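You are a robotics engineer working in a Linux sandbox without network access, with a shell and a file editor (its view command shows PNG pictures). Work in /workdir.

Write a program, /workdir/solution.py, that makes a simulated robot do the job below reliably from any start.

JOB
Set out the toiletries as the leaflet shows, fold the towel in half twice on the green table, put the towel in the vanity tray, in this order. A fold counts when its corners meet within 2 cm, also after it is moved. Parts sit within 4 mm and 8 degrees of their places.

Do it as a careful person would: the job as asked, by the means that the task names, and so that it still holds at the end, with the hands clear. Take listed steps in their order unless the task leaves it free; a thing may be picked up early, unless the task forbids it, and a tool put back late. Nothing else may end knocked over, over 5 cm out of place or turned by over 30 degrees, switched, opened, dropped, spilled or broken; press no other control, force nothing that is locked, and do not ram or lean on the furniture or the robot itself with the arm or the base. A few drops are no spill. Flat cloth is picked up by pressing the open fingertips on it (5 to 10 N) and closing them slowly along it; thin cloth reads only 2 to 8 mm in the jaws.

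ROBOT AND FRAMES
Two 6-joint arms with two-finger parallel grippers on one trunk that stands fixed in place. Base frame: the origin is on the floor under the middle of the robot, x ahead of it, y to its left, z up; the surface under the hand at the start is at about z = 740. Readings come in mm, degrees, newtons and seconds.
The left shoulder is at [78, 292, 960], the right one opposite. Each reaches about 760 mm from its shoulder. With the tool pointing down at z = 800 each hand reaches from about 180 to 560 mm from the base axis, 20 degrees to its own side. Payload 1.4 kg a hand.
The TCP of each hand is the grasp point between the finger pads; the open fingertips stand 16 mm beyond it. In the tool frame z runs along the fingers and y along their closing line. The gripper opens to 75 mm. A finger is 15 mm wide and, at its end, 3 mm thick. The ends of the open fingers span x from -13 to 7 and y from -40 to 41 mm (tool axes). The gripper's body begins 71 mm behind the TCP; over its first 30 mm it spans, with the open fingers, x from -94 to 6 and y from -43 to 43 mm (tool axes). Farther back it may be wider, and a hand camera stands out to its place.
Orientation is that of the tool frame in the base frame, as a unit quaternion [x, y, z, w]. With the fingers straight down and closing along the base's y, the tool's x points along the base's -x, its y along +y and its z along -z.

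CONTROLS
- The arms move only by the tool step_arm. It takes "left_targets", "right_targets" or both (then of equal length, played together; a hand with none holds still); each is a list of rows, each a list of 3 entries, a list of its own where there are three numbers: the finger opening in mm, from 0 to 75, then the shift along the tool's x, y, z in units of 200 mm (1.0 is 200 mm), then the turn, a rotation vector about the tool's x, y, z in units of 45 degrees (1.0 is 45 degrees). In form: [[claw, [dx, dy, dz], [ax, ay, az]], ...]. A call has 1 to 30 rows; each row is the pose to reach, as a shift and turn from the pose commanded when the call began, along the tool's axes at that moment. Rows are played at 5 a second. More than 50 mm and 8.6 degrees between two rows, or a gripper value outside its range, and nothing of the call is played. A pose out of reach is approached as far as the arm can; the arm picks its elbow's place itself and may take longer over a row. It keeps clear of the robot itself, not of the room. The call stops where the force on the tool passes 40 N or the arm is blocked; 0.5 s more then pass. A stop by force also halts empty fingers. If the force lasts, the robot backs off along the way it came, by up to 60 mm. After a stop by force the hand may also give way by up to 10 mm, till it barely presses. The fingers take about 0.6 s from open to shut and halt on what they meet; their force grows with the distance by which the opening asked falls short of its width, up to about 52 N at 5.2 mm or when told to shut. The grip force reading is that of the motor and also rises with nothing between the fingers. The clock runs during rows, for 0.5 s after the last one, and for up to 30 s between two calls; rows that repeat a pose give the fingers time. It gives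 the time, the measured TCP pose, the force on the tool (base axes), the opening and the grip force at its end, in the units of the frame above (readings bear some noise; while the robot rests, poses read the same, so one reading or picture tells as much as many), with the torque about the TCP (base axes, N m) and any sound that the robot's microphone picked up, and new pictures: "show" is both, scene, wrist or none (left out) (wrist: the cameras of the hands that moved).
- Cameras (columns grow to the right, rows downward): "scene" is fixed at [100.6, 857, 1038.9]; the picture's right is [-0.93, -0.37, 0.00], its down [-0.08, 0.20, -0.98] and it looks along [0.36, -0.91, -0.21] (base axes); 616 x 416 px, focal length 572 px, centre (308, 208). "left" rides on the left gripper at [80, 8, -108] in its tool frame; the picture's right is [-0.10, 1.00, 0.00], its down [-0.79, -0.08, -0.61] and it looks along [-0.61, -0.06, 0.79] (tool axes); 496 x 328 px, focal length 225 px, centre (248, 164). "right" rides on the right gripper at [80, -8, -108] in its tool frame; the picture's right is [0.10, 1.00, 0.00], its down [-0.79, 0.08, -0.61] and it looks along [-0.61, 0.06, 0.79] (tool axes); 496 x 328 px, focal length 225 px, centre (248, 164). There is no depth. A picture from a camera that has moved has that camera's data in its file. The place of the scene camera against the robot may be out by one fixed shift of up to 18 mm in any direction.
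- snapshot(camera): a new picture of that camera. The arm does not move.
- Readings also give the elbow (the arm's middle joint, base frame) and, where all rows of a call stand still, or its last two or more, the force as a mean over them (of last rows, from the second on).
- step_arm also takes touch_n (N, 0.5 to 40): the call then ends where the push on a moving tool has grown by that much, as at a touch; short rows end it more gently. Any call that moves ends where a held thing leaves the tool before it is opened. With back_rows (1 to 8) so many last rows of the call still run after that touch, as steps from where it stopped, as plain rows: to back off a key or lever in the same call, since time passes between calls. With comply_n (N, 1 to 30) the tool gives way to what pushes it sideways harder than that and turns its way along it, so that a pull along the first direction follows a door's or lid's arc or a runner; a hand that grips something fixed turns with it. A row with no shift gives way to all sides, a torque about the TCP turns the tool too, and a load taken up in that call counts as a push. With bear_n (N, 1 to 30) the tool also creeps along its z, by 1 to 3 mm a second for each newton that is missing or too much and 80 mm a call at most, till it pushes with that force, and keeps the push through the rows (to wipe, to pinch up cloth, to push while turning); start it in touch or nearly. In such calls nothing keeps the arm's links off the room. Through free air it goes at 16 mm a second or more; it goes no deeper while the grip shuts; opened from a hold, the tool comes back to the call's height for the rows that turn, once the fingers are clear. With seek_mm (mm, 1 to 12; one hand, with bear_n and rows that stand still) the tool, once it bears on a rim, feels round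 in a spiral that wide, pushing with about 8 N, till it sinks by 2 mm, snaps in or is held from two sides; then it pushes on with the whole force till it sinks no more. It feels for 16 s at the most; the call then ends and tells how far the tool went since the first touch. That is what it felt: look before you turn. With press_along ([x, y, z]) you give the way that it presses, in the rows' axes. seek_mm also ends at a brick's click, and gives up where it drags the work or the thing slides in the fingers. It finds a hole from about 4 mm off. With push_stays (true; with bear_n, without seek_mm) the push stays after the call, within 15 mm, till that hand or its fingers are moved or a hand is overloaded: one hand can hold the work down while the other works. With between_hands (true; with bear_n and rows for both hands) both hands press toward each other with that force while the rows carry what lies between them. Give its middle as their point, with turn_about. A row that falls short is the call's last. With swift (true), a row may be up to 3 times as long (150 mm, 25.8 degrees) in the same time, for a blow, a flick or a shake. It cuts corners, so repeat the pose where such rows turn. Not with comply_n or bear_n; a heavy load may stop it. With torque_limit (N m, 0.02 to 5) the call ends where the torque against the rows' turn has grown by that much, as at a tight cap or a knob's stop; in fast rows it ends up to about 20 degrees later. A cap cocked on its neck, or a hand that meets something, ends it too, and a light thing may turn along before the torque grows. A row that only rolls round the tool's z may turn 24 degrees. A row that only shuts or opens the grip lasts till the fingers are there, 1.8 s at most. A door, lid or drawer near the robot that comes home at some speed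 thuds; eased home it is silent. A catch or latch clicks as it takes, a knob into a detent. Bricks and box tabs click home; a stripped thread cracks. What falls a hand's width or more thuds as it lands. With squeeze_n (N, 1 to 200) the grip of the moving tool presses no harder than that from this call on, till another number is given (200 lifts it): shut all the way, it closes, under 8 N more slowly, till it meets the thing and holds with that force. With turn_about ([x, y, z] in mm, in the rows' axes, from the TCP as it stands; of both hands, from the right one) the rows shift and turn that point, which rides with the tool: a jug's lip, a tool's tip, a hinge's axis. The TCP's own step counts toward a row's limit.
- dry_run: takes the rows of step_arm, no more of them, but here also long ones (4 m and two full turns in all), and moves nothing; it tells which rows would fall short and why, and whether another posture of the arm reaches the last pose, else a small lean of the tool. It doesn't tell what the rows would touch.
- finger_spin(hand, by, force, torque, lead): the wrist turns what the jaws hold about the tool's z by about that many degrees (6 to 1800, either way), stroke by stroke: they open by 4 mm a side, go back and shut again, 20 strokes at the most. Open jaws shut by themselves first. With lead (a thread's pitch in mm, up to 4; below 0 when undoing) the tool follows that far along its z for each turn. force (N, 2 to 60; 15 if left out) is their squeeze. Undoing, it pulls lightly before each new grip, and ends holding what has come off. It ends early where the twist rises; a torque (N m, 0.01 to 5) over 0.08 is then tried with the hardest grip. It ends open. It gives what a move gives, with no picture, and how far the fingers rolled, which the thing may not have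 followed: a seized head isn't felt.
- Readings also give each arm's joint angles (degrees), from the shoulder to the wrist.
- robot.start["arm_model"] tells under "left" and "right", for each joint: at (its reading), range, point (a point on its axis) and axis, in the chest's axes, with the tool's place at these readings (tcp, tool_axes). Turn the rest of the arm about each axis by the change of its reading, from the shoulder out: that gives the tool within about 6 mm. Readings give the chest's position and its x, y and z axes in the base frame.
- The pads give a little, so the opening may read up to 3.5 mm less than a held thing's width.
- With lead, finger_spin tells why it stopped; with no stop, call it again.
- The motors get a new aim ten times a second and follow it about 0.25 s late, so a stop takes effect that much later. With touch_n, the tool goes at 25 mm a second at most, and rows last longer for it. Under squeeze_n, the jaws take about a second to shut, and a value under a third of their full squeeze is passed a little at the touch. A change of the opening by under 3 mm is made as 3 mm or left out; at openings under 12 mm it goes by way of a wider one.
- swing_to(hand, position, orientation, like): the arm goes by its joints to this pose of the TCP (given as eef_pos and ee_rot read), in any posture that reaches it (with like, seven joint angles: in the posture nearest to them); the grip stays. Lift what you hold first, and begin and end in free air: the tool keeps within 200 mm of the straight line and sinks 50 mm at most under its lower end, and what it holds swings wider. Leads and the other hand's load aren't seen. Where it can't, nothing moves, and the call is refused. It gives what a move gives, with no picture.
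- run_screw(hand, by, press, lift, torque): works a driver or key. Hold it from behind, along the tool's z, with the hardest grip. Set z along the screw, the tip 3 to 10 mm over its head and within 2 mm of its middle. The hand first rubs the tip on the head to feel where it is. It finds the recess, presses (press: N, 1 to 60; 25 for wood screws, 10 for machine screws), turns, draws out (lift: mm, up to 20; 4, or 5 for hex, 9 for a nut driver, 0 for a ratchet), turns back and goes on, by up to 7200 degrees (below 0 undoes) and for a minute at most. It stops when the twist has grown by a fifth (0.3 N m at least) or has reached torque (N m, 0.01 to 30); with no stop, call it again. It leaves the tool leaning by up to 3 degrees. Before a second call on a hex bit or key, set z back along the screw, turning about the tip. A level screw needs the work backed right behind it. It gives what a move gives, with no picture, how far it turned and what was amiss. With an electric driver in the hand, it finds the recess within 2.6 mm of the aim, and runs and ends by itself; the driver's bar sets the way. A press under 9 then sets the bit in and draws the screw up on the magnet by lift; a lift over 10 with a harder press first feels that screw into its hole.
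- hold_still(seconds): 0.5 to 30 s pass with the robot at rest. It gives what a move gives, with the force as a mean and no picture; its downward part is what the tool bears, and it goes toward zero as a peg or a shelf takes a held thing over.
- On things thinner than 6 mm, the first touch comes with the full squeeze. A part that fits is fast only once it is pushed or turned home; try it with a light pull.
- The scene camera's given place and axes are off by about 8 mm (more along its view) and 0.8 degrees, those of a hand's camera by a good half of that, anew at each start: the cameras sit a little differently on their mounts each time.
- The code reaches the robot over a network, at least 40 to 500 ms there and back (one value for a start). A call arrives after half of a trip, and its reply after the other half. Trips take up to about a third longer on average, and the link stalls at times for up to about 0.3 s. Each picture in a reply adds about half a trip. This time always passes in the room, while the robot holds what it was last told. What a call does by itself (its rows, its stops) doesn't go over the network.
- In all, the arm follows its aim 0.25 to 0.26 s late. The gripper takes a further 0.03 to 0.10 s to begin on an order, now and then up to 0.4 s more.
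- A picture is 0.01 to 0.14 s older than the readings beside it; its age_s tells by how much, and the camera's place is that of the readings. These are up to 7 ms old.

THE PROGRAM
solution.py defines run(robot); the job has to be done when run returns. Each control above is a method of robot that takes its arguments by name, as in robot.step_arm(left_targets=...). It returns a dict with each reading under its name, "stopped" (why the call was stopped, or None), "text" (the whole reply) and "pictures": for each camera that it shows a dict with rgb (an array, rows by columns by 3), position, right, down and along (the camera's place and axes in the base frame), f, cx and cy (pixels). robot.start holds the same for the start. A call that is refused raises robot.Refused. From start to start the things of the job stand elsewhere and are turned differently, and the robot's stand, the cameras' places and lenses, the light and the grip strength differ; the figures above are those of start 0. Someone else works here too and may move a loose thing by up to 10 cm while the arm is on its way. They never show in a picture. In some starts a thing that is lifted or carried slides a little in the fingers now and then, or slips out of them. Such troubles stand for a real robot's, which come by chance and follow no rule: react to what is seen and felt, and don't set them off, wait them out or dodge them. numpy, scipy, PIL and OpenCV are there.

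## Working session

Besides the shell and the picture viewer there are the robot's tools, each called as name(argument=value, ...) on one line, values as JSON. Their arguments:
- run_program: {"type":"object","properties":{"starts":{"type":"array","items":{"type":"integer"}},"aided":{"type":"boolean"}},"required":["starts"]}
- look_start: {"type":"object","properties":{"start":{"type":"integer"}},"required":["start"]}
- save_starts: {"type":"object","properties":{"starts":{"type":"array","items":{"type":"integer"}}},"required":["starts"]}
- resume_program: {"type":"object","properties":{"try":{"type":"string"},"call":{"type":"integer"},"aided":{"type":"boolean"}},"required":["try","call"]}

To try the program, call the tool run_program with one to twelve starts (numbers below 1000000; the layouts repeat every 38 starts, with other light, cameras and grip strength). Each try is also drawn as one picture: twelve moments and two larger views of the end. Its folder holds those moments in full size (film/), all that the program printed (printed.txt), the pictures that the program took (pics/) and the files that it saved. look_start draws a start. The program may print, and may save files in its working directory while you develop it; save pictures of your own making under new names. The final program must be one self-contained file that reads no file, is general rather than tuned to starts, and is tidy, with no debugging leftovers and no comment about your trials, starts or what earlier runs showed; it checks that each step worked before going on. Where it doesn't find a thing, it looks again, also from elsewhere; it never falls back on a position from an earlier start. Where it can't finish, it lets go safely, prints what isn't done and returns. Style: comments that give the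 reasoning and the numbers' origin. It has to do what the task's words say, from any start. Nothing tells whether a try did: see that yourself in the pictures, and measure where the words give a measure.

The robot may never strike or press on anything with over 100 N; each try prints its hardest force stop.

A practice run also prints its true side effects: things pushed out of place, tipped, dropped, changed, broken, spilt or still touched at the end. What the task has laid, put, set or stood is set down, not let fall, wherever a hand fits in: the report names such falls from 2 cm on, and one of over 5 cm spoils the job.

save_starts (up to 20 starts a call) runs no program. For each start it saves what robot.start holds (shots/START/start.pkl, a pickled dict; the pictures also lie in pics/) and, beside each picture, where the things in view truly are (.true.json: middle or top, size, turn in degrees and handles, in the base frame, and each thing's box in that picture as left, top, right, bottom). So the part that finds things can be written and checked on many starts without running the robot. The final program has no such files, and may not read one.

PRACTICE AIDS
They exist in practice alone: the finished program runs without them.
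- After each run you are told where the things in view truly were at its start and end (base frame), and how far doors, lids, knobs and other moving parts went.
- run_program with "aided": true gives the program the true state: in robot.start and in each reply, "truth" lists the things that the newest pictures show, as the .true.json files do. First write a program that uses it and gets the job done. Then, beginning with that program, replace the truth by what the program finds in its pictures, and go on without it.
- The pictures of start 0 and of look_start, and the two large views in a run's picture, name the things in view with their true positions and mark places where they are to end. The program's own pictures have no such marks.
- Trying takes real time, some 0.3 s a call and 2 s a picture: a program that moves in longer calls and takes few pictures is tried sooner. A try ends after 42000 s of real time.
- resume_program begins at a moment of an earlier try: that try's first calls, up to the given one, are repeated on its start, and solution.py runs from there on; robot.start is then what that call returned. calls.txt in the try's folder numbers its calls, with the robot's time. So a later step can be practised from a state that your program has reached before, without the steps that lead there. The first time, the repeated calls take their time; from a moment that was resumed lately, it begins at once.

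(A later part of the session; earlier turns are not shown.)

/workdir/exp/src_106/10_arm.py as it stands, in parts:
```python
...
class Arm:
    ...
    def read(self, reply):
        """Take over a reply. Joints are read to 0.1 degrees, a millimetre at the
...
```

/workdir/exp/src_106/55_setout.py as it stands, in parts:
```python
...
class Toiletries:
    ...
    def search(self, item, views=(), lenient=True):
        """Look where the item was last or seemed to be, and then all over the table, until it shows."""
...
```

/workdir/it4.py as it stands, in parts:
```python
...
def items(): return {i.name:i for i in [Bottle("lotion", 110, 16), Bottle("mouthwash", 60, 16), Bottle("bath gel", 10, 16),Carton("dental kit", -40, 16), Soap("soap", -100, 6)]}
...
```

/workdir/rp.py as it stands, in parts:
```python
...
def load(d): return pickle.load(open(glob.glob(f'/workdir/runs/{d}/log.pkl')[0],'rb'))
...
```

```bash
cd /workdir && cat > an32.py <<'E'
"""first folds: outcomes by kind (from spread / by upper edge)"""
import sys,re,glob,numpy as np
out={'SPREAD':[], 'UPPER':[]}
for d in sorted(glob.glob('runs/*_start*')):
    if int(d[5:8])<int(sys.argv[1]): continue
    try: L=open(d+'/notes.txt').read().splitlines()
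    except OSError: continue
    kind=None; hung=False
    for l in L:
        if '] SPREAD' in l: kind='SPREAD'; hung=False
        elif '] UPPER' in l: kind='UPPER'; hung=False
        elif '] hanging' in l and kind: hung=True
        elif '] FOLD1' in l and kind:
            m=re.search(r'FOLD1 (\[\[.*?\]\])',l)
            if m:
                P=np.array(eval(m[1]),float); r=P[np.argsort(P[:,1])[:2]]; r=r[np.argsort(r[:,2])]
                out[kind].append((d[5:],l.split(']')[0][1:],round(float(np.hypot(*(r[1]-r[0])[:2])))))
            kind=None
        elif 'FAILED 0' in l and kind and hung:
            out[kind].append((d[5:],l.split(']')[0][1:],l.split('FAILED 0')[1][:45])); kind=None
for k,v in out.items():
    print(k,len(v)); 
    for run in sorted({x[0][:3] for x in v}):
        print(' ',run,[x[2] if isinstance(x[2],int) and x[2]<27 else (x[0][9:],x[1],x[2]) for x in v if x[0][:3]==run])
E
python3 an32.py 70
```

```text
SPREAD 185
  070 [3, 12, 9, 8, 6, 4, 12, 10, 12, 8, 9]
  071 [15, 17, 19, 20, 18, 12, 21, 11, 17, 13, 12]
  072 [14, 18, 16, 11, 25, 15, 13, 15, 15, 12, 20, 15]
  073 [17, 11, 12, 20, 19, 19, 18, 16, 9, 12, 13, ('1072', '372', 27), 21]
  074 [10, 14, 17, 26, 15, 20, 20, 17, 16, 22, 11, 17]
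  075 [18, 14, 16, 18, 24, ('1083', '721', 28), 15, 15, 15, 22, 19, 22]
  076 [11, 11, 17, 20, 26, 22, 19, 24, 16, 15, 22, 12, 17]
  077 [13, 16, 12, 17, 14, 14, 13, 12, 15, 22, 11]
  085 [('1212', '1216', " the towel's edge is not where it should be"), 20, 13, 12, 13, 13, 14, 19, 13, 16, 16, 8, 21]
  096 [21, 18, 16, 14, 20, 21, 14, 9, 23, 15, 9, 13, 16]
  097 [12, 21, 20, 19, 14, 16, 15, 11, 13, 15, 15, 13, 18, 14, 23, 25]
  101 [17, 22, 12, 13, 18, 15, 15, 7, 15, 11, 16, 25]
  102 [17]
  103 [13, 11, 10, 7, 12, 9, 11, 7, 10, 9, 19, 13, 2, 24]
  106 [19, 11, 14, 9, 10, 15, 14, 9, 11, 14, 9, 10, 7, 20]
  107 [18, 9, 16, 10, 19, 19, 22]
UPPER 65
  073 [('1062', '1111', ' the towel could not be spread out'), 24, 22]
  076 [21, 15, 12, 26, 24, 17, 11, 16]
  077 [11, ('1103', '432', " the towel's edge is not where it should be"), 17, ('1121', '631', " the towel's edge is not where it should be"), 16]
  085 [15]
  096 [17, 10, 9, ('1242', '596', " the towel's edge is not where it should be"), 10, ('1243', '427', " the towel's edge is not where it should be"), 7, 13, ('1246', '490', " the towel's edge is not where it should be"), 12, 15]
  097 [('1243', '1173', ' the towel could not be spread out'), 13, 11, ('1251', '1147', ' the towel could not be spread out'), 15, 15, 13, 22, 24, 9, ('1256', '1617', ' the towel could not be spread out'), 21]
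  103 [6, 10, 13, 14, ('1255', '493', " the towel's edge is not where it should be"), 11, 14, 14, 16]
  106 [6, 14, 12, 14, ('1274', '420', 62), ('1274', '1173', ' the towel could not be spread out'), 12, 14]
  107 [('1266', '500', " the towel's edge is not where it should be"), ('1266', '1309', ' the towel could not be spread out'), 21, 19, ('1275', '847', 54), 12, 9, 10]
```

```bash
cd /workdir && cat src/10_arm.py; grep -c "unreached" runs/{07,08,09,10}*/notes.txt 2>/dev/null | grep -v ":0"; grep -c "leant" runs/{06,07,08,09,10}*/notes.txt 2>/dev/null | grep -v ":0"
```

```text
# ---------------------------------------------------------------- the arms

# A joint trails its command by this much, as friction holds it against its soft drive.
DRAG = np.array([0.26, 0.72, 0.55, 0.48, 0.38, 0.33])
# The drives' stiffness, N mm per degree.
STIFFNESS = np.array([1300.0, 1300.0, 1300.0, 250.0, 250.0, 250.0])
# Half the play between motor and link. Gravity takes it up in the three pitch joints.
PLAY = np.array([0.12, 0.0, 0.0, 0.0, 0.08, 0.0])
# Hand drawn in before its own shoulder, fingers down, high over the table.
PARKED = np.array([0.0, 2.0, 98.0, 80.0, 90.0, 0.0])
# What the arm's controller keeps the hand out of: the column under its shoulder, the plate that both
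# columns stand on (its upper front corner), and the other upper arm (a radius about that shoulder).
COLUMN_RADIUS, COLUMN_TOP, PLINTH, UPPER_ARM = 70.0, 960.0, np.array([163.0, 425.0, 858.0]), 55.0
# The corners of the open fingertips that stand highest in a hand picture (tool axes).
TIP_MARKS = np.array([[7.0, -39.25, 14.0], [7.0, 39.25, 14.0]])


class Arm:
    """Kinematics of one arm, as read and as calibrated, and its present state."""

    def __init__(self, name, start):
        model, picture = start["arm_model"][name], start["pictures"][name]
        chest, axes = np.array(start["chest position"]), np.array(start["chest axes"])
        self.name = name
        self.joints = [i for i, axis in enumerate(model["axis"]) if np.any(axis)]
        self.q0 = np.array(model["at"])[self.joints]
        self.low, self.high = np.array(model["range"])[self.joints].T
        self.points = np.array(model["point"])[self.joints] @ axes + chest
        self.axes = unit(np.array(model["axis"])[self.joints] @ axes)
        self.p0 = np.array(model["tcp"]) @ axes + chest
        self.R0 = turn(turn_of((np.array(model["tool_axes"]) @ axes).T))
        self.eye = self.R0.T @ (picture["position"] - self.p0)
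        self.eye_axes = self.R0.T @ camera_axes(picture)
        self.base = self.points[0]
        # Joint offsets (6), shift of the whole arm (3), the camera's turn (3) and shift (3) on its mount.
        self.errors = np.zeros(15)
        self.q = self.q0.copy()
        self.command = self.q0.copy()
        self.slack = np.zeros(6)
        self.gap = self.opening = OPEN  # as asked and as read
        self.force = np.zeros(3)  #dbg
        self.white = table_colour(picture["rgb"])

    def chain(self, q):
        """TCP, tool axes, joint points and joint axes for rows of joint angles."""
        q = np.atleast_2d(q)
        R, t, points, axes = np.tile(np.eye(3), (len(q), 1, 1)), 0.0, [], []
        for i in range(6):
            points.append(R @ self.points[i] + t)
            axes.append(R @ self.axes[i])
            R = R @ turn(np.outer(q[:, i] - self.q0[i], self.axes[i]))
            t = points[i] - R @ self.points[i]
        return R @ self.p0 + t, R @ self.R0, np.stack(points, 1), np.stack(axes, 1)

    def jacobian(self, q):
        """Shift of the TCP and turn of the tool per degree of each joint."""
        p, _, points, axes = self.chain(q)
        return np.concatenate([np.radians(np.cross(axes, p[:, None] - points)), axes], 2).transpose(0, 2, 1)

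    def lean(self, q, way=-UP):
        """What to add to the commands for each newton that the hand is to press this way."""
        return np.degrees(way @ self.jacobian(q)[:, :3]) / STIFFNESS

    def give(self):
        """How far the hand yields to each newton from below."""
        return -self.jacobian(self.q)[0, 2] @ self.lean(self.q)[0]

    def pose(self, q=None):
        """Where the hand truly is at these motor angles (by default, now)."""
        q = self.q + self.slack if q is None else q
        links = q + self.errors[:6]
        links[..., 1] += 0.25 * np.sin(np.radians(q[..., 1]))  # the arm bends as it leans out
        p, R = self.chain(links)[:2]
        p = p + self.errors[6:9]
        return (p, R) if q.ndim > 1 else (p[0], R[0])

    def mount(self):
        """The camera's true place and axes in the tool frame."""
        return self.eye + self.errors[12:], turn(self.errors[9:12]) @ self.eye_axes

    def camera(self, p, R):
        eye, axes = self.mount()
        return p + R @ eye, R @ axes

    def solve(self, p, R, seed=None, margin=2.0):
        """Motor angles that truly bring the hand to the poses, and whether they do."""
        single = np.ndim(p) == 1 and np.ndim(R) == 2
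        n = max(len(np.atleast_2d(p)), R.size // 9)
        p, R = np.broadcast_to(p, (n, 3)), np.broadcast_to(R, (n, 3, 3))
        if seed is None:
            seed = np.tile([0.0, 25.0, 80.0, 50.0, 90.0, 0.0], (n, 1))
            azimuth = bearing(p + R @ [-44.0, 0.0, -167.0] - self.base)  # of the wrist's middle
            seed[:, 0] = self.axes[0, 2] * azimuth
            seed[:, 5] = self.axes[0, 2] * wrap(azimuth + 90 - bearing(R[:, :, 1]))
        q, miss = self.converge(np.broadcast_to(seed, (n, 6)), p, R, 3.0, margin)
        reached = miss < 0.5
        if not reached.all():  # then the place matters more than the tilt
            q[~reached] = self.converge(q[~reached], p[~reached], R[~reached], 0.3, margin)[0]
        reached &= self.elbow_room(q) > 2 * margin
        return (q[0], reached[0]) if single else (q, reached)

    def elbow_room(self, q):
        """For rows of angles, how far the hand stays from the robot's own body."""
        (p, R), balls = self.chain(q)[:2], hand_balls(60.0)
        centres = p[:, None] + balls[:, :3] @ R.transpose(0, 2, 1)
        column = norm(at(centres - self.base, np.maximum(centres[..., 2] - COLUMN_TOP, 0))) - COLUMN_RADIUS
        plinth = norm(np.maximum(np.maximum(centres, centres * [1, -1, 1]) - PLINTH, 0))
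        other = norm((centres * [1, -1, 1] - self.base)[..., :2]) - UPPER_ARM
        return (np.minimum.reduce([column, plinth, other]) - balls[:, 3]).min(1)

    def converge(self, q, p, R, mm_per_degree, margin):
        """Damped Newton steps within the joints' ranges. Returns the angles and what they miss by."""
        weight = np.repeat([1, mm_per_degree], 3)
        low, high = self.low + margin, self.high - margin
        low[2] = 20 + margin  # the elbow is straight at 14 degrees
        for _ in range(14):
            now_p, now_R = self.pose(q)
            miss = np.c_[p - now_p, turn_of(R @ now_R.transpose(0, 2, 1))] * weight
            if np.abs(miss).max() < 0.01:
                break
            J = self.jacobian(q + self.errors[:6]) * weight[:, None]
            for _ in range(2):  # the second time without the joints that push against their stops
                Jt = J.transpose(0, 2, 1)
                step = np.linalg.solve(Jt @ J + 0.02 * np.eye(6), Jt @ miss[..., None])[..., 0]
                J = J * ~(((q <= low) & (step < 0)) | ((q >= high) & (step > 0)))[:, None]
            q = np.clip(q + step / np.maximum(1, np.abs(step).max(1, keepdims=True) / 25), low, high)
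        return np.array(q), norm(miss)

    def read(self, reply):
        """Take over a reply. Joints are read to 0.1 degrees, a millimetre at the
        hand; the finer reading of the TCP sharpens them."""
        q = np.array(reply[self.name + "_joint angles"])[self.joints]
        J = self.jacobian(q)[0, :3]
        miss = reply[self.name + "_eef_pos"] - self.chain(q)[0][0]
        self.follow(q + np.linalg.solve(J.T @ J + 10 * np.eye(6), J.T @ miss))
        self.opening = reply[self.name + "_finger_gap"]
        self.force = np.array(reply[self.name + "_wrist_force"])  #dbg

    def follow(self, q):
        self.slack = np.clip(self.slack - (q - self.q), -PLAY, PLAY)
        self.q = q


def hand_balls(gap):
    """Balls (x, y, z, radius in tool axes) that fill out the fingers, the gripper and its camera."""
    finger = [(0, 2, 10, 6), (0, 4, -5, 7), (-14, 4, -5, 7), (-3, 7, -24, 11), (-26, 7, -24, 11),
              (-8, 11, -50, 16), (-40, 10, -52, 16), (-78, 8, -62, 16)]
    balls = [(x, side * (gap / 2 + y), z, r) for x, y, z, r in finger for side in (-1, 1)]
    balls += [(x, y, -84, 22) for x in (-16, -44, -74) for y in (-24, 24)]
    balls += [(-44, 0, -130, 38), (-44, 0, -185, 38), (-100, 0, -185, 48),
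              (10, 0, -120, 10), (35, 0, -120, 10), (60, 0, -120, 10), (88, 0, -118, 17)]
    return np.array(balls, float)


class Body:
    """Moves the arms and takes their pictures."""

    def __init__(self, robot):
        self.robot = robot
        self.left, self.right = self.arms = [Arm(name, robot.start) for name in ("left", "right")]

    def call(self, control, **arguments):
        reply = getattr(self.robot, control)(**arguments)
        for arm in self.arms:
            arm.read(reply)
        return reply

    def anchor(self, arm):
        """Rows count from the commanded pose, which no reading gives. Command the present pose
        outright, so that it is known from here on."""
        p, R = self.chain_pose(arm)
        like = np.zeros(7)
        like[arm.joints] = arm.command = arm.q.copy()
        try:
            self.call("swing_to", hand=arm.name, position=p.tolist(),
                      orientation=Rotation.from_matrix(R).as_quat().tolist(), like=like.tolist())
        except self.robot.Refused as refusal:  #dbg
            note("anchor refused", refusal)  #dbg
        except self.robot.Refused:
            pass  # the reading is then the best guess

    @staticmethod
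    def chain_pose(arm):
        p, R = arm.chain(arm.q)[:2]
        return p[0], R[0]

    def play(self, tracks, **options):
        """Send rows of commanded joint angles and openings, {arm: (angles, gaps)}."""
        tracks, before = split_long_rows(tracks), {arm: arm.gap for arm in tracks}
        while all(len(gaps) for _, gaps in tracks.values()):
            rows, count = {}, 30
            for arm, (angles, gaps) in tracks.items():
                p, R = arm.chain(np.r_[[arm.command], angles[:count]])[:2]
                shifts, turns = (p[1:] - p[0]) @ R[0] / 200, turn_of(R[0].T @ R[1:]) / 45
                rows[arm] = [[float(np.clip(gap, 0, OPEN)), shift.tolist(), turned.tolist()]
                             for gap, shift, turned in zip(gaps, shifts, turns)]
                # Far from the call's first pose, a small turn is a long step of the rotation vector.
                count = min([len(turns), *np.flatnonzero(norm(np.diff(turns, axis=0)) > 8.4 / 45) + 1])
            reply = self.call("step_arm", **{arm.name + "_targets": rows[arm][:count] for arm in rows}, **options)
            for arm, (angles, gaps) in tracks.items():
                arm.command, arm.gap = angles[count - 1], rows[arm][count - 1][0]
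                tracks[arm] = angles[count:], gaps[count:]
            if reply["stopped"]:
                note("STOPPED", reply["stopped"])  #dbg
                for arm in tracks:
                    self.anchor(arm)
                    if before[arm] > 0:  # the fingers have halted too
                        arm.gap = arm.opening
                raise (Slipped if "left the tool" in reply["stopped"] else Failure)(reply["stopped"])
            if "hand out of reach" in reply["text"]:  # that ends the call for both hands
                short = max(norm(arm.pose(arm.command)[0] - arm.pose()[0]) for arm in tracks)
                for arm in tracks:
                    self.anchor(arm)
                if short > 15:
                    raise Failure("an arm did not get to its goal")

    def track(self, tracks, press=0.0, way=-UP, **options):
        """Lead the joints along rows of angles, commanding each ahead by its drag and by what it takes to press (N)."""
        commands = {}
        for arm, (angles, gaps) in tracks.items():
            lead, leads = np.clip(arm.command - arm.q, -DRAG, DRAG), []
            for q in angles:
                lead = np.clip(lead + 12 * (q - arm.q), -DRAG, DRAG)
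                leads.append(lead)
                arm.follow(q)
            commands[arm] = (angles + leads + press * arm.lean(angles, way), gaps)
        self.play(commands, **options)

    def move_all(self, paths, speed=150.0, **options):
        """Move hands together in straight lines through {arm: [(p, R) or (p, R, gap), ...]}."""
        knots, spans = {}, 1e-3
        for arm, path in paths.items():
            p, R = (np.array([now] + [knot[i] for knot in path]) for i, now in enumerate(arm.pose()))
            gaps = [arm.gap]
            for knot in path:
                gaps.append(knot[2] if len(knot) > 2 else gaps[-1])
            turns = turn_of(R[1:] @ R[:-1].transpose(0, 2, 1))
            knots[arm] = p, R, turns, gaps
            spans = np.maximum(spans, np.maximum(norm(np.diff(p, axis=0)) / speed, norm(turns) / 30))
        share = timing(spans)
        leg = np.minimum(share.astype(int), len(spans) - 1)
        part = (share - leg)[:, None]
        tracks = {}
        for arm, (p, R, turns, gaps) in knots.items():
            angles = arm.solve(p[leg] + part * (p[leg + 1] - p[leg]), turn(part * turns[leg]) @ R[leg], arm.q)[0]
            if norm(arm.pose(angles)[0] - p[leg] - part * (p[leg + 1] - p[leg])).max() > 2: note("unreached rows", arm.name, norm(arm.pose(angles)[0] - p[leg] - part * (p[leg + 1] - p[leg])).max(), p[-1])  #dbg
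            tracks[arm] = angles, np.interp(share, np.arange(len(gaps)), gaps)
        self.track(tracks, **options)

    def move(self, arm, *path, **options):
        self.move_all({arm: path}, **options)

    def swing(self, goals, speed=190.0):
        """Move by the joints to {arm: angles}, or through rows of them. That stays in reach all the way."""
        stops, spans = {arm: np.vstack([arm.q, q]) for arm, q in goals.items()}, 1e-3
        for arm, q in stops.items():
            p, R = arm.pose(between(q, np.linspace(0, len(q) - 1, 10 * len(q) - 9)))
            steps = np.maximum(norm(np.diff(p, axis=0)) / speed, norm(turn_of(R[1:] @ R[:-1].transpose(0, 2, 1))) / 32)
            spans = np.maximum(spans, 10 * steps.reshape(-1, 10).max(1))
        self.track({arm: (between(q, timing(spans)), arm.gap) for arm, q in stops.items()})

    def nudge(self, arm, tip, goal):
        """A small step of a point of the tool toward a goal. Any joint that turns back sticks and then jumps, so
        only the shoulder and the wrist are used: on the way down they keep their direction."""
        (p, R), J, fine = arm.pose(), arm.jacobian(arm.q)[0], [1, 3, 4]
        step, lead = np.zeros(6), arm.command - arm.q
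        step[fine] = np.linalg.solve((J[:3] + np.radians(np.cross(J[3:].T, R @ tip)).T)[:, fine], goal - p - R @ tip)
        pull = np.sign(step) * np.clip(np.sign(step) * lead, 0.7 * DRAG, 1.3 * DRAG)
        lead = np.where(np.abs(step) > 0.09, step + pull, np.clip(lead, -0.5 * DRAG, 0.5 * DRAG))
        self.play({arm: ((arm.q + lead)[None], arm.gap)})
        p, R = arm.pose()
        return p + R @ tip

    def lower(self, arm, tip, goal):
        """Let a point of the tool down to a goal, in steps so short that the soft arm presses with 3 N at most.
        Returns where the point has got to."""
        step = np.clip(2.5 * arm.give(), 4, 9)
        halts, point = 0, arm.pose()[0] + arm.pose()[1] @ tip
        while halts < 2 and point[2] > goal[2] + 0.5:
            before, point = point, self.nudge(arm, tip, at(goal, max(point[2] - step, goal[2] - 2.5)))
            halts += point[2] > before[2] - 1.2
            note("    lower", point - goal)  #dbg
        return point

    def grip(self, arm, gap, rows=1, press=0.0, **options):
        """Work the fingers, over that many rows, with the arm at rest or first made to press down (N)."""
        gaps = np.r_[[arm.gap] * (2 if press else 0), np.linspace(arm.gap, gap, rows + 1)[1:]]
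        leans = np.outer(np.linspace(0.7, 1, len(gaps)), press * arm.lean(arm.q))
        self.play({arm: (arm.command + leans, gaps)}, **options)

    def lift_hands(self):
        for arm in self.arms:
            p, R = arm.pose()
            if p[2] < TABLE_Z + 90:
                with suppress(Failure):  # then it has risen as far as it can
                    self.move(arm, (at(p, TABLE_Z + 130), R), speed=100)

    def look(self, arm):
        self.call("hold_still", seconds=0.5)  # a picture is older than its pose, so the arm must be at rest
        return View(arm, self.robot.snapshot(camera=arm.name)["pictures"][arm.name])


def split_long_rows(tracks):
    """Put in rows wherever a step would come near the limit of 50 mm and 8.6 degrees."""
    rows, parts = {}, 1
    for arm, (angles, gaps) in tracks.items():
        rows[arm] = np.c_[np.r_[[arm.command], angles], np.r_[arm.gap, np.broadcast_to(gaps, len(angles))]]
        p, R = arm.chain(rows[arm][:, :6])[:2]
        sizes = np.maximum(norm(np.diff(p, axis=0)) / 48, norm(turn_of(R[1:] @ R[:-1].transpose(0, 2, 1))) / 7.6)
        parts = np.maximum(parts, np.ceil(sizes).astype(int))
    for arm, r in rows.items():
        rows[arm] = np.concatenate([np.linspace(a, b, n + 1)[1:] for a, b, n in zip(r, r[1:], parts)])
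    return {arm: (r[:, :6], r[:, 6]) for arm, r in rows.items()}


def timing(spans):
    """How far along legs of these durations (s) each row is, easing in and out over two rows."""
    ends = np.r_[0, np.cumsum(spans)]
    steps = np.convolve(np.ones(int(np.ceil(5 * ends[-1]))), [1, 2, 1])
    return np.interp(np.cumsum(steps) / steps.sum() * ends[-1], ends, np.arange(len(ends)))


runs/071_start1049/notes.txt:1
runs/077_start1105/notes.txt:1
runs/101_start1251/notes.txt:1
runs/103_start1251/notes.txt:1
runs/106_start1266/notes.txt:1
runs/107_start1266/notes.txt:2
runs/107_start1275/notes.txt:4
runs/107_start1275/notes.txt:5
```

```bash
cd /workdir && cat src/40_room.py; grep -B3 -A2 "unreached" runs/{071_start1049,077_start1105,101_start1251,103_start1251,106_start1266,107_start1266}/notes.txt | cut -c1-170
```

```text
# ---------------------------------------------------------------- the room

CRUISE = 900.0  # a hand at this height passes over everything on the table but the leaflet
NO_LOAD = np.zeros((0, 4))


class Chart:
    """A grid of square cells on the level, for maps."""

    def __init__(self, low, high, step):
        self.low, self.step = np.array(low[:2], float), step
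        self.cells = grid(np.arange(low[0], high[0], step), np.arange(low[1], high[1], step))

    def read(self, image, points):
        return pick(image, ((points[..., :2] - self.low) / self.step)[..., ::-1])

    @staticmethod
    def hull(mask):
        corners = cv2.convexHull(np.argwhere(mask)[:, ::-1].astype(np.int32))
        return cv2.fillConvexPoly(np.zeros(mask.shape, np.uint8), corners, 1) > 0

    def depth(self, mask):
        """How far each cell lies inside the mask; below zero outside."""
        return (ndimage.distance_transform_edt(mask) - ndimage.distance_transform_edt(~mask)
                + np.where(mask, -0.5, 0.5)) * self.step


def largest(mask):
    labels = ndimage.label(mask)[0]
    return labels == np.bincount(labels.ravel(), minlength=2)[1:].argmax() + 1


class Room:
    """Where the table is, what stands on it, and how the hands get about without meeting anything."""

    def __init__(self, body, tray, views):
        self.body, self.tray = body, tray
        self.chart = Chart([-400, -850], [1300, 1300], 5.0)
        self.green = self.seen = 0
        self.things = {}  # name: balls (x, y, z, radius)
        self.add(views)
        for arm in body.arms:  # look on toward the table's ends, as far as the way is known to be free
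            for swung in (-20, -45, -70, -95):
                q = PARKED + [swung, 0, 0, 0, 0, 0]
                p, R = arm.pose(q)
                if self.clearance(arm, p, R) < 20 or self.chart.read(self.table, p - 250 * R[:, 0]) < 0:
                    break
                body.swing({arm: q})
                views.append(body.look(arm))
                self.add(views[-1:])

    def add(self, views):
        chart, cells = self.chart, at(self.chart.cells, TABLE_Z)
        for view in views:
            green = ndimage.binary_opening(view.table() & (np.hypot(view.red, view.blue) < 0.12), iterations=2)
            self.green = self.green + (view.sample(green, cells) > 0.5)
            self.seen = self.seen + (view.sample(view.free, cells) > 0.5)
        own = self.tray.to_own(cells)[..., :2]
        tray = (np.abs(own) < TRAY_HALF + 4).all(-1)
        top = largest((self.green > 0) | tray)
        top = chart.hull(top & (self.green >= np.maximum(2, 0.8 * self.seen)))
        # Behind the tray, whatever hides the table is the leaflet's stand. Beyond the table there may be
        # walls, except on the robot's side.
        stand = top & (own[..., 0] > TRAY_HALF[0] + 4) & (self.green < np.maximum(1, 0.25 * self.seen))
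        stand = ndimage.binary_opening(stand, np.ones((9, 9)))
        shoulders = np.min([norm(chart.cells - arm.base[:2]) for arm in self.body.arms], 0) < 130
        self.air, self.stand = chart.depth(chart.hull(top | shoulders)), chart.depth(stand)
        self.table = chart.depth(top & ~stand)
        self.place_tray(self.tray)

    def place_tray(self, tray):
        beside = (np.abs(tray.to_own(at(self.chart.cells, 0.0))[..., :2]) > TRAY_HALF + 4).any(-1)
        for balls in self.things.values():  # what is in the tray goes along with it
            if self.tray.ground(balls[0, :3]) > TABLE_Z:
                balls[:, :3] = tray.to_room(self.tray.to_own(balls[:, :3]))
        self.tray, self.bare = tray, self.chart.depth((self.table > 0) & beside)

    def tray_astray(self, views):
        """Whether the views show table where the tray should be, or wood beside it."""
        ring = heading(np.arange(0, 360, 3.0))[:, :2]
        ring /= np.abs(ring).max(1, keepdims=True)
        inside, outside = (self.tray.to_room(at(ring * (TRAY_HALF + more), TABLE_Z + 12)) for more in (-8, 22))
        return any(view.sample(view.table(), inside).sum() + view.sample(view.wood(), outside).sum() > 14
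                   for view in views)

    def look_at_tray(self):
        """The tray is loose. Take over a new place for it if a picture fits that clearly better. Returns the views."""
        tray, fits, views = self.tray, [], self.look(self.tray.to_room([-65, -45, TRAY_TOP]))
        if not views:
            raise Failure("there is no room to look at the tray")
        for view in views:
            _, x, y, yaw = spot_tray(view)
            guess = Tray(x, y, tray.yaw + wrap(yaw - tray.yaw, 90))
            guess.filled = tray.filled
            fits += [TrayFit(view, tray, True, 0.3), TrayFit(view, guess, False, 0.3)]
        shifts = [norm(fit.tray().to_room(SEATS) - tray.to_room(SEATS)).max() for fit in fits]
        shift, fit = max(zip(shifts, fits), key=lambda pair: pair[1].count * (1.4 if pair[0] < 6 else 1))
        note("tray", [fit.count for fit in fits], np.array(shifts))  #dbg
        if shift >= 6 and fit.count > 60:
            self.place_tray(fit.tray())
        return views

    def clearance(self, arm, p, R, gap=OPEN, ignore=(), load=NO_LOAD):
        """For each pose, how far the hand and its load stay from everything. The fingers may touch table and tray."""
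        balls = np.r_[hand_balls(gap), load]
        centres, radii = p[..., None, :] + balls[:, :3] @ np.swapaxes(R, -1, -2), balls[:, 3]
        beside = norm(np.maximum(np.abs(self.tray.to_own(centres)) - [*TRAY_HALF, TRAY_TOP], 0))
        ground = np.minimum(beside, centres[..., 2] - TABLE_Z)
        lean = 0.4 * (centres[..., 2:] - TABLE_Z) * self.tray.axes[:, 0]  # the leaflet leans back by 22 degrees
        stand = -self.chart.read(self.stand, centres - lean)
        room = np.minimum.reduce([self.chart.read(self.air, centres), stand, np.where(radii > 12, ground, np.inf)])
        other = placed_balls(self.body.left if arm is self.body.right else self.body.right)
        return (np.minimum(room, self.distance(centres, ignore, arms=other)) - radii).min(-1)

    def distance(self, points, ignore, **more):
        """From each point to the nearest of the things."""
        balls = np.concatenate([NO_LOAD] + [b for name, b in dict(self.things, **more).items() if name not in ignore])
        return (norm(points[..., None, :] - balls[:, :3]) - balls[:, 3]).min(-1, initial=np.inf)

    def best_pose(self, arm, p, R, cost, gap=OPEN, ignore=(), margin=8.0, elbow=0.0):
        """The index of the cheapest of these poses that is clear and in reach with the elbow bent so far, or None."""
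        p = np.broadcast_to(p, (len(R), 3))
        order = np.argsort(cost)[:np.isfinite(cost).sum()]
        for some in (order[i:i + 60] for i in range(0, len(order), 60)):
            some = some[self.clearance(arm, p[some], R[some], gap, ignore) > margin]
            if len(some):
                q, reached = arm.solve(p[some], R[some], margin=5.0)
                for index in some[reached & (q[:, 2] > elbow)]:
                    return index
        return None

    def travel(self, arm, p, R, heights=(CRUISE, CRUISE + 60), **what):
        """Go to a pose: up, across at the lowest of the heights at which the way is clear, and down."""
        here, goal = arm.pose(), arm.solve(p, R)[0]
        far = norm((here[0] - p)[:2]) > 30 or norm(turn_of(here[1].T @ R)) > 20
        for height in heights:
            ends = [arm.solve(at(place, height), axes, q)[0] if far and place[2] < height else q
                    for place, axes, q in ((*here, arm.q), (p, R, goal))]
            way = np.linspace(*ends, 30)[2:-2]
            if self.clearance(arm, *arm.pose(way), arm.gap, **what).min() > 8 and arm.elbow_room(way).min() > 4:
                break
        if norm(arm.pose(ends[0])[0] - here[0]) > 8:
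            self.body.move(arm, arm.pose(ends[0]))
        self.body.swing({arm: np.array([ends[1], goal])})

    def look_at(self, arm, point, distance, side=0.0):
        """Take a picture of a point from as steeply above as the arm reaches, `side` degrees to the left of that."""
        yaw, pitch, lean, share = grid(np.arange(-45, 46, 15), np.arange(-15, 61, 5), [0, 0.5, 1],
                                       [0.8, 0.9, 1, 1.2]).reshape(-1, 4).T
        R = tool(bearing(point - arm.base) + yaw, pitch, -side * lean)
        # The line of sight through the middle of the strip that the fingers leave free: 17 degrees off the tool's z.
        p = point - apply(R, arm.mount()[0] + distance * share[:, None] * [-0.29, 0.0, 0.96])
        cost = np.abs(pitch + 12) + 0.7 * np.abs(yaw) + 80 * np.abs(share - 1) + (2 * abs(side) + 1) * (1 - lean)
        best = self.best_pose(arm, p, R, cost + 1e3 * (p[:, 2] < TABLE_Z + 60), arm.gap, margin=15.0)
        if best is None:
            return None
        self.travel(arm, p[best], R[best])
        return self.body.look(arm)

    def look_over(self, view, spots, needs):
        """Take another picture like this one, from the posture that shows the most needed of these spots steeply."""
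        arm = view.arm
        q = grid(np.arange(-100, 71, 14), [-25, -5, 15, 35], [45, 65, 85, 105], [50, 66, 82], [65, 90, 115],
                 np.arange(-105, 106, 35)).reshape(-1, 6).astype(float)
        p, R = arm.pose(q)
        eye, axes = arm.camera(p, R)
        shown = pick(ndimage.binary_erosion(view.free, iterations=8), view.project(spots, eye[:, None], axes)) > 0.9
        sight = eye[:, None] - spots
        worth = (shown * unit(sight)[..., 2] / np.maximum(norm(sight), 300) ** 0.5) @ needs
        worth *= (p[:, 2] > TABLE_Z + 100) & (norm(eye - view.eye) > 100)
        best = self.best_pose(arm, p, R, -worth, arm.gap, margin=15.0)
        if best is None:
            raise Failure("there is no room to look around")
        self.travel(arm, p[best], R[best])
        return self.body.look(arm)

    def nearer_arm(self, spot):
        return min(self.body.arms, key=lambda arm: norm(arm.base - spot))

    def look(self, spot):
        """Two pictures of a spot, from either side, by the nearer hand."""
        arm = self.nearer_arm(spot)
        self.make_way(arm)
        if arm.gap:  # shut fingers hide least
            self.body.move(arm, (at(arm.pose()[0], max(CRUISE, arm.pose()[0][2])), arm.pose()[1]))
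            self.body.grip(arm, 0)
        return list(filter(None, (self.look_at(arm, spot, 340, side) for side in (-15, 15))))

    def make_way(self, arm):
        self.park(*[other for other in self.body.arms if other is not arm])

    def park(self, *arms):
        """Draw the hands in, swung as far to their own sides as there is room."""
        for arm in arms:
            q = PARKED + np.outer(np.arange(-30, 21, 5), [1, 0, 0, 0, 0, 0])
            p, R = arm.pose(q)
            best = np.minimum(self.clearance(arm, p, R), 30).argmax()
            if np.abs(arm.q - q[best]).max() > 3:
                self.travel(arm, p[best], R[best])


def placed_balls(arm):
    """Balls that fill out a hand and its forearm where they are now."""
    (p, R), joints, balls = arm.pose(), arm.chain(arm.q)[2][0], hand_balls(arm.gap)
    balls = balls[(balls[:, 3] > 10) | (balls[:, 2] > 0)]
    return np.r_[np.c_[p + balls[:, :3] @ R.T, balls[:, 3] + 15], np.c_[np.linspace(joints[2], joints[3], 5), [65] * 5]]


runs/071_start1049/notes.txt-    self.move_all({arm: path}, **options)
runs/071_start1049/notes.txt-    ~~~~~~~~~~~~~^^^^^^^^^^^^^^^^^^^^^^^^
runs/071_start1049/notes.txt-  File "solution.py", line 346, in move_all
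runs/071_start1049/notes.txt:    if norm(arm.pose(angles)[0] - p[leg] - part * (p[leg + 1] - p[leg])).max() > 2: note("unreached rows", arm.name, int((~reached).sum()), l
runs/071_start1049/notes.txt-                                                                                                                           ^^^^^^^
runs/071_start1049/notes.txt-NameError: name 'reached' is not defined
--
runs/077_start1105/notes.txt-[263] misses [[107.1  53.5] [ 38.7   1.3]] plain [ 30.  344.2] 1 tired 0
runs/077_start1105/notes.txt-[263] stroke [ 41.1  28.1   1.4   0.    0.  -10.1 160. ] lack 98.13
runs/077_start1105/notes.txt-[266]   slid [1.33 7.92 1.2 ] [-4.7  4.4  2.1]
runs/077_start1105/notes.txt:[266] unreached rows left 2.83 [475.9  59.2 860. ]
runs/077_start1105/notes.txt-[279] shot 3 cover 0.87 [[579. 517. 747.] [635. 236. 744.] [470.  40. 743.] [334. 408. 743.]] 0.87
runs/077_start1105/notes.txt-[279] misses [[105.5   3.5] [ 11.7   2.7]] plain [210.  390.7] 1 tired 0
--
runs/101_start1251/notes.txt-[273] misses [[104.4  87.9] [ 12.8  55.2]] plain [ 30.  297.4] 1 tired 0
runs/101_start1251/notes.txt-[273] stroke [102.   42.3   2.2   0.    0.  -14.1 240. ] lack 98.39
runs/101_start1251/notes.txt-[276]   slid [-0.21 11.17  6.56] [-5.3  3.4  4.8]
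runs/101_start1251/notes.txt:[276] unreached rows left 2.35 [540.5 210.1 860. ]
runs/101_start1251/notes.txt-[288] shot 3 cover 0.72 [[547. 365. 743.] [575. 230. 752.] [317. 281. 743.] [443. 566. 743.]] 0.68
runs/101_start1251/notes.txt-[288] misses [[77.1 84.2] [ 5.6 51.7]] plain [194.7 264.7] 1 tired 0
--
runs/103_start1251/notes.txt-[607] misses [[ 20.7 196.2] [127.1   5.5]] plain [141.1 244.3] 1 tired 1
runs/103_start1251/notes.txt-[607] stroke [129.2  74.5   8.9   0.   45.8  33.5 340. ] lack 187.74
runs/103_start1251/notes.txt-[610]   slid [-1.91  9.56  4.62] [-6.   4.2  3.4]
runs/103_start1251/notes.txt:[610] unreached rows left 3.36 [513.3 118.  860. ]
runs/103_start1251/notes.txt-[635] tray [np.int64(53), np.int64(55), np.int64(97), np.int64(96)] [1.67 2.33 0.78 1.21]
runs/103_start1251/notes.txt-[636] shot 4 cover 0.58 [[521. 193. 743.] [374. 181. 743.] [500. 420. 743.] [542. 228. 752.]] 0.56
--
runs/106_start1266/notes.txt-[5511] misses [[ 65.1   9.5] [ 14.4 152.5]] plain [306.3 158.4] 1 tired 1
runs/106_start1266/notes.txt-[5511] stroke [ 56.7   0.7   3.2   1.2   0.  -13.6 100. ] lack 142.12
runs/106_start1266/notes.txt-[5514]   slid [3.09 3.87 2.35] [-2.5  2.4  2.3]
runs/106_start1266/notes.txt:[5514] unreached rows left 3.41 [499.8  99.3 860. ]
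runs/106_start1266/notes.txt-[5523] shot 2 cover 0.72 [[708. 343. 743.] [496. 134. 760.] [427. 186. 745.] [477. 488. 753.]] 0.72
runs/106_start1266/notes.txt-[5523] misses [[ 59.7  10.7] [ 15.  152.4]] plain [306.4 155.4] 1 tired 2
--
runs/107_start1266/notes.txt-[651] misses [[  1.8 133.1] [208.3 128.9]] plain [203.8  30. ] 1 tired 2
runs/107_start1266/notes.txt-[651] stroke [ 86.9  42.1  39.5   6.1   0.   -9.2 140. ] lack 201.23
runs/107_start1266/notes.txt-[654]   slid [3.01 4.32 1.96] [4.9 0.  2. ]
runs/107_start1266/notes.txt:[654] unreached rows left 3.05 [542.6 246.5 860. ]
runs/107_start1266/notes.txt-[676] tray [np.int64(99), np.int64(99), np.int64(102), np.int64(102)] [2.78 3.07 1.13 0.83]
runs/107_start1266/notes.txt-[677] shot 3 cover 0.34 [[544. 428. 743.] [511. 323. 743.] [548. 394. 743.] [406. 449. 748.]] 0.33
--
runs/107_start1266/notes.txt-[807] misses [[ 50.3   3. ] [ 50.2 172.7]] plain [341.4  30. ] 1 tired 0
runs/107_start1266/notes.txt-[807] stroke [135.4   2.6   3.4   0.    0.  -24.7 220. ] lack 142.91
runs/107_start1266/notes.txt-[811]   slid [4.36 6.62 3.38] [-5.   5.8  3.9]
runs/107_start1266/notes.txt:[811] unreached rows left 2.58 [433.7  -7.8 860. ]
runs/107_start1266/notes.txt-[824] shot 3 cover 0.62 [[620. 336. 743.] [484.  38. 743.] [562.  45. 743.] [362. 370. 749.]] 0.62
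runs/107_start1266/notes.txt-[824] misses [[ 49.3   2.9] [ 35.6 160.3]] plain [329.1  30. ] 1 tired 1
```

```bash
cd /workdir && python3 - <<'E'
import pickle,numpy as np
L=pickle.load(open('runs/107_start1275/log.pkl','rb'))
print(L[0][2]['arm_model']['left']['range'])
for i in range(943,962):
    n,k,r=L[i]
    if isinstance(r,str): print(i,n,r); continue
    print(i,n,len(k.get('left_targets',[])),r['left_eef_pos'],r['left_joint angles'],r['left_elbow'],r['left_finger_gap'])
E
```

```text
[[-148.0, 173.0], [-88.0, 118.0], [0.0, 0.0], [2.0, 175.0], [-88.0, 88.0], [2.0, 178.0], [-118.0, 118.0]]
943 step_arm 11 [406.5, 140.4, 765.6] [31.7, 45.9, 0.0, 92.1, 46.8, 92.4, -63.9] [238.1, 189.9, 1143.9] 36.0
944 step_arm 5 [407.2, 139.5, 766.8] [31.9, 45.7, 0.0, 92.2, 46.7, 92.6, -64.3] [236.9, 190.1, 1144.0] 36.0
945 step_arm 21 [424.9, 138.7, 764.0] [30.6, 49.0, 0.0, 86.5, 49.1, 92.3, -65.4] [249.1, 187.8, 1133.1] 3.8Traceback (most recent call last):
  File "<stdin>", line 7, in <module>
KeyError: 'left_eef_pos'
```

```bash
cd /workdir && python3 - <<'E'
import pickle,numpy as np
L=pickle.load(open('runs/107_start1275/log.pkl','rb'))
for i in range(945,964):
    n,k,r=L[i]
    if isinstance(r,str) or 'left_eef_pos' not in r: continue
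    print(i,n,len(k.get('left_targets',[])),r['left_eef_pos'],r['left_joint angles'],r['left_elbow'],r['left_finger_gap'])
E
cat > an33.py <<'E'
"""upper-edge takes: opening against how many layers were taken"""
import sys,re,glob,numpy as np
rows=[]
for d in sorted(glob.glob('runs/*_start*')):
    if int(d[5:8])<76: continue
    try: T=open(d+'/notes.txt').read()
    except OSError: continue
    for part in T.split('] UPPER')[1:]:
        part=re.split(r'\] (?:shot|FOLD1)',part)[0]
        g=re.findall(r'pinch (\w+) .*gap ([\d.]+)',part); h=re.search(r'hover (\[\[.*?\]\])',part); p=re.search(r'pinched (\[\[.*?\]\])',part); hg=re.search(r'hanging (\[\[.*?\]\])',part)
        if len(g)<2 or not h or not p: continue
        H=np.array(eval(h[1]),float); P=np.array(eval(p[1]),float)
        for (name,gap),idx in zip(g,(np.argsort(H[:,1])[2:],np.argsort(H[:,1])[:2])):
            lo,up=idx[np.argsort(H[idx,2])]
            both=None if not hg else int(np.array(eval(hg[1]))[lo,2]>200)
            rows.append((d[5:],name,float(gap),int(H[up,0]-H[lo,0]),int(H[up,1]-H[lo,1]),int(P[lo,0]-H[lo,0]),int(P[lo,2]),both))
for r in sorted(rows,key=lambda r:(r[1],r[2])): 
    if r[2]>3 or r[-1]!=0: print(r)
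print(len(rows), sorted(r[2] for r in rows if r[-1]==0))
E
python3 an33.py
```

```text
945 step_arm 21 [424.9, 138.7, 764.0] [30.6, 49.0, 0.0, 86.5, 49.1, 92.3, -65.4] [249.1, 187.8, 1133.1] 3.8
947 step_arm 10 [386.0, 143.6, 912.8] [33.1, 29.9, 0.0, 83.2, 72.2, 92.7, -63.0] [187.0, 216.8, 1188.9] 3.8
948 step_arm 30 [443.2, 247.2, 1060.0] [34.0, 21.0, 0.0, 99.9, 82.7, 168.4, -119.0] [154.9, 236.0, 1207.0] 3.8
949 step_arm 19 [621.6, 333.6, 1051.0] [14.0, 67.0, 0.0, 28.6, 81.7, 175.5, -119.3] [315.2, 235.9, 1063.0] 3.8
950 hold_still 0 [621.6, 333.6, 1051.0] [14.0, 67.0, 0.0, 28.6, 81.7, 175.5, -119.3] [315.2, 235.9, 1063.0] 3.8
952 step_arm 30 [607.2, 337.2, 1002.7] [14.0, 66.4, 0.0, 40.3, 85.9, 175.6, -115.4] [314.0, 235.9, 1066.1] 3.8
953 step_arm 27 [451.9, 331.9, 830.0] [20.7, 63.9, 0.0, 97.5, 90.0, 176.2, -116.7] [300.1, 209.0, 1076.0] 3.8
954 swing_to 0 [450.6, 333.0, 829.5] [20.6, 63.4, 0.0, 98.2, 88.1, 176.2, -117.8] [300.1, 210.0, 1077.9] 3.8
955 step_arm 30 [613.3, 336.9, 1010.3] [13.9, 66.0, 0.0, 39.2, 80.7, 175.1, -117.2] [312.9, 237.0, 1067.8] 3.8
956 step_arm 28 [456.4, 330.3, 828.5] [20.8, 64.6, 0.0, 95.4, 90.8, 175.5, -117.4] [302.0, 208.0, 1073.1] 3.8
958 step_arm 6 [458.5, 329.6, 829.3] [20.7, 64.8, 0.0, 95.0, 91.0, 175.9, -117.0] [302.0, 208.0, 1073.1] 3.8
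960 step_arm 7 [455.6, 331.6, 848.8] [20.6, 59.6, 0.0, 99.4, 84.3, 176.1, -115.9] [292.2, 213.1, 1094.0] 23.8
961 step_arm 5 [453.2, 330.5, 912.1] [20.9, 47.1, 0.0, 104.0, 85.0, 176.0, -116.3] [259.2, 224.0, 1140.0] 23.8
962 step_arm 1 [452.9, 330.6, 912.1] [20.9, 46.5, 0.0, 104.6, 83.4, 176.0, -118.2] [258.0, 225.1, 1141.8] 0.0
963 step_arm 30 [389.1, 268.3, 995.6] [12.3, 17.4, 0.0, 81.3, 76.2, 100.5, -11.6] [157.1, 279.0, 1211.8] 0.0
('097_start1255', 'left', 1.4, 30, -11, 11, 2, None)
('097_start1255', 'left', 1.4, -27, -1, 4, 3, None)
('097_start1255', 'left', 2.5, 1, 8, 7, 3, None)
('097_start1255', 'left', 2.5, -2, 4, 3, 2, None)
('097_start1255', 'left', 2.5, -2, 3, 2, 2, None)
('097_start1255', 'left', 2.5, -16, 11, 8, 2, None)
('103_start1251', 'left', 2.6, -2, 1, 9, 2, None)
('103_start1255', 'left', 2.8, 122, -64, 20, 2, 1)
('076_start1094', 'left', 2.9, 12, 4, 24, 5, 1)
('077_start1100', 'left', 2.9, 0, 3, 3, 3, None)
('076_start1094', 'left', 3.1, -9, 8, 7, 1, 0)
('077_start1103', 'left', 3.1, 2, 1, 1, 3, 0)
('096_start1212', 'left', 3.1, 1, 1, 15, 3, 0)
('103_start1251', 'left', 3.1, -3, -1, 8, 2, 0)
('103_start1251', 'left', 3.1, -1, 1, 11, 2, 0)
('103_start1255', 'left', 3.1, -124, 73, -3, 3, None)
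('107_start1266', 'left', 3.1, 1, 0, 3, 4, 0)
('107_start1266', 'left', 3.1, -2, 8, 10, 3, 0)
('107_start1275', 'left', 3.1, 2, 3, 18, 3, 0)
('076_start1094', 'left', 3.4, -2, 2, 6, 3, 0)
('077_start1100', 'left', 3.5, 4, 4, 5, 3, 0)
('077_start1121', 'left', 3.5, 0, 7, 31, 5, 1)
('097_start1252', 'left', 3.5, 3, -3, 4, 3, 0)
('106_start1275', 'left', 3.5, 1, 0, 7, 3, 0)
('107_start1277', 'left', 3.6, 4, 1, 11, 2, 0)
('096_start1242', 'left', 3.8, 0, 4, 21, 14, 1)
('096_start1242', 'left', 3.8, 1, 9, 28, 8, None)
('096_start1246', 'left', 3.8, 8, 5, 29, 15, 1)
('107_start1275', 'left', 3.8, 0, 3, 27, 13, 1)
('097_start1251', 'left', 3.9, 0, 6, 25, 12, None)
('097_start1251', 'left', 3.9, 1, 8, 24, 15, None)
('097_start1251', 'left', 3.9, 2, 6, 21, 14, None)
('096_start1243', 'left', 4.0, 2, -1, 27, 13, 1)
('097_start1256', 'left', 4.0, 1, 3, 30, 8, None)
('107_start1266', 'left', 4.2, 2, 4, 24, 17, 1)
('097_start1243', 'left', 4.3, 0, 2, 21, 14, None)
('097_start1256', 'left', 4.3, 0, 2, 25, 9, None)
('097_start1256', 'left', 4.3, -2, 2, 18, 15, None)
('106_start1274', 'left', 4.3, 0, 5, 23, 15, 1)
('097_start1243', 'left', 5.0, 2, 3, 19, 14, None)
('097_start1243', 'left', 5.1, 0, 1, 25, 14, None)
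('097_start1255', 'right', 1.7, -29, 5, 4, 5, None)
('096_start1242', 'right', 1.9, 117, 74, 11, 2, None)
('097_start1255', 'right', 2.0, 19, -8, 12, 7, None)
('097_start1255', 'right', 2.2, -23, 5, 12, 3, None)
('096_start1243', 'right', 2.5, 7, 81, 12, 15, 1)
('097_start1243', 'right', 2.5, -5, 20, 2, 3, None)
('097_start1251', 'right', 2.6, -3, 15, -1, 3, None)
('103_start1288', 'right', 2.6, 5, -23, 24, 17, 1)
('097_start1255', 'right', 2.8, -39, 45, 2, 3, None)
('097_start1243', 'right', 2.9, -1, 19, 5, 3, None)
('097_start1251', 'right', 2.9, 3, 15, 4, 3, None)
('097_start1251', 'right', 2.9, -3, 18, 2, 3, None)
('097_start1256', 'right', 2.9, 2, 8, 3, 3, None)
('097_start1256', 'right', 2.9, 4, 6, 7, 3, None)
('085_start1222', 'right', 3.1, -2, 8, 2, 3, 0)
('097_start1243', 'right', 3.1, 2, 19, 2, 3, None)
('097_start1253', 'right', 3.1, 0, 15, 8, 3, 0)
('103_start1251', 'right', 3.1, 0, 10, 8, 3, 0)
('103_start1255', 'right', 3.1, -12, 11, -2, 3, 0)
('106_start1251', 'right', 3.1, -1, 19, 6, 22, 0)
('106_start1275', 'right', 3.1, 0, 7, 5, 3, 0)
('096_start1273', 'right', 3.2, 9, 13, -2, 3, 0)
('097_start1256', 'right', 3.2, -3, 18, 8, 3, None)
('096_start1243', 'right', 3.3, 0, 7, 7, 3, 0)
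('076_start1091', 'right', 3.4, -1, 26, 10, 3, 0)
('077_start1103', 'right', 3.4, 2, 9, 18, 19, 1)
('096_start1242', 'right', 3.4, 120, 60, 20, 2, 1)
('097_start1255', 'right', 3.4, -13, 14, 1, 3, 0)
('106_start1311', 'right', 3.4, -3, 20, 0, 3, 0)
('077_start1100', 'right', 3.5, -10, 7, -3, 3, 0)
('077_start1103', 'right', 3.8, 9, 14, 33, 20, 1)
('077_start1121', 'right', 4.1, -4, 10, -28, 3, 0)
('097_start1255', 'right', 4.2, -1, 13, 8, 3, None)
('103_start1255', 'right', 4.2, -1, 14, 26, 20, 1)
('096_start1235', 'right', 4.3, -3, 18, 8, 3, 0)
('097_start1255', 'right', 5.3, -10, 9, 31, 11, None)
('103_start1251', 'right', 6.5, -3, 10, 1, 3, None)
('103_start1255', 'right', 7.6, -10, 11, 0, 3, None)
('077_start1100', 'right', 8.0, -6, 12, 32, 9, None)
152 [1.5, 2.2, 2.3, 2.4, 2.4, 2.4, 2.5, 2.5, 2.5, 2.5, 2.5, 2.5, 2.5, 2.5, 2.5, 2.5, 2.5, 2.5, 2.5, 2.5, 2.5, 2.5, 2.5, 2.5, 2.5, 2.5, 2.6, 2.6, 2.6, 2.6, 2.6, 2.6, 2.6, 2.6, 2.6, 2.6, 2.6, 2.6, 2.6, 2.7, 2.7, 2.7, 2.7, 2.7, 2.7, 2.7, 2.7, 2.7, 2.8, 2.8, 2.8, 2.8, 2.8, 2.8, 2.8, 2.8, 2.9, 2.9, 2.9, 2.9, 2.9, 2.9, 2.9, 2.9, 2.9, 2.9, 2.9, 2.9, 2.9, 2.9, 3.0, 3.0, 3.1, 3.1, 3.1, 3.1, 3.1, 3.1, 3.1, 3.1, 3.1, 3.1, 3.1, 3.1, 3.1, 3.1, 3.2, 3.3, 3.4, 3.4, 3.4, 3.4, 3.5, 3.5, 3.5, 3.5, 3.6, 4.1, 4.3]
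```

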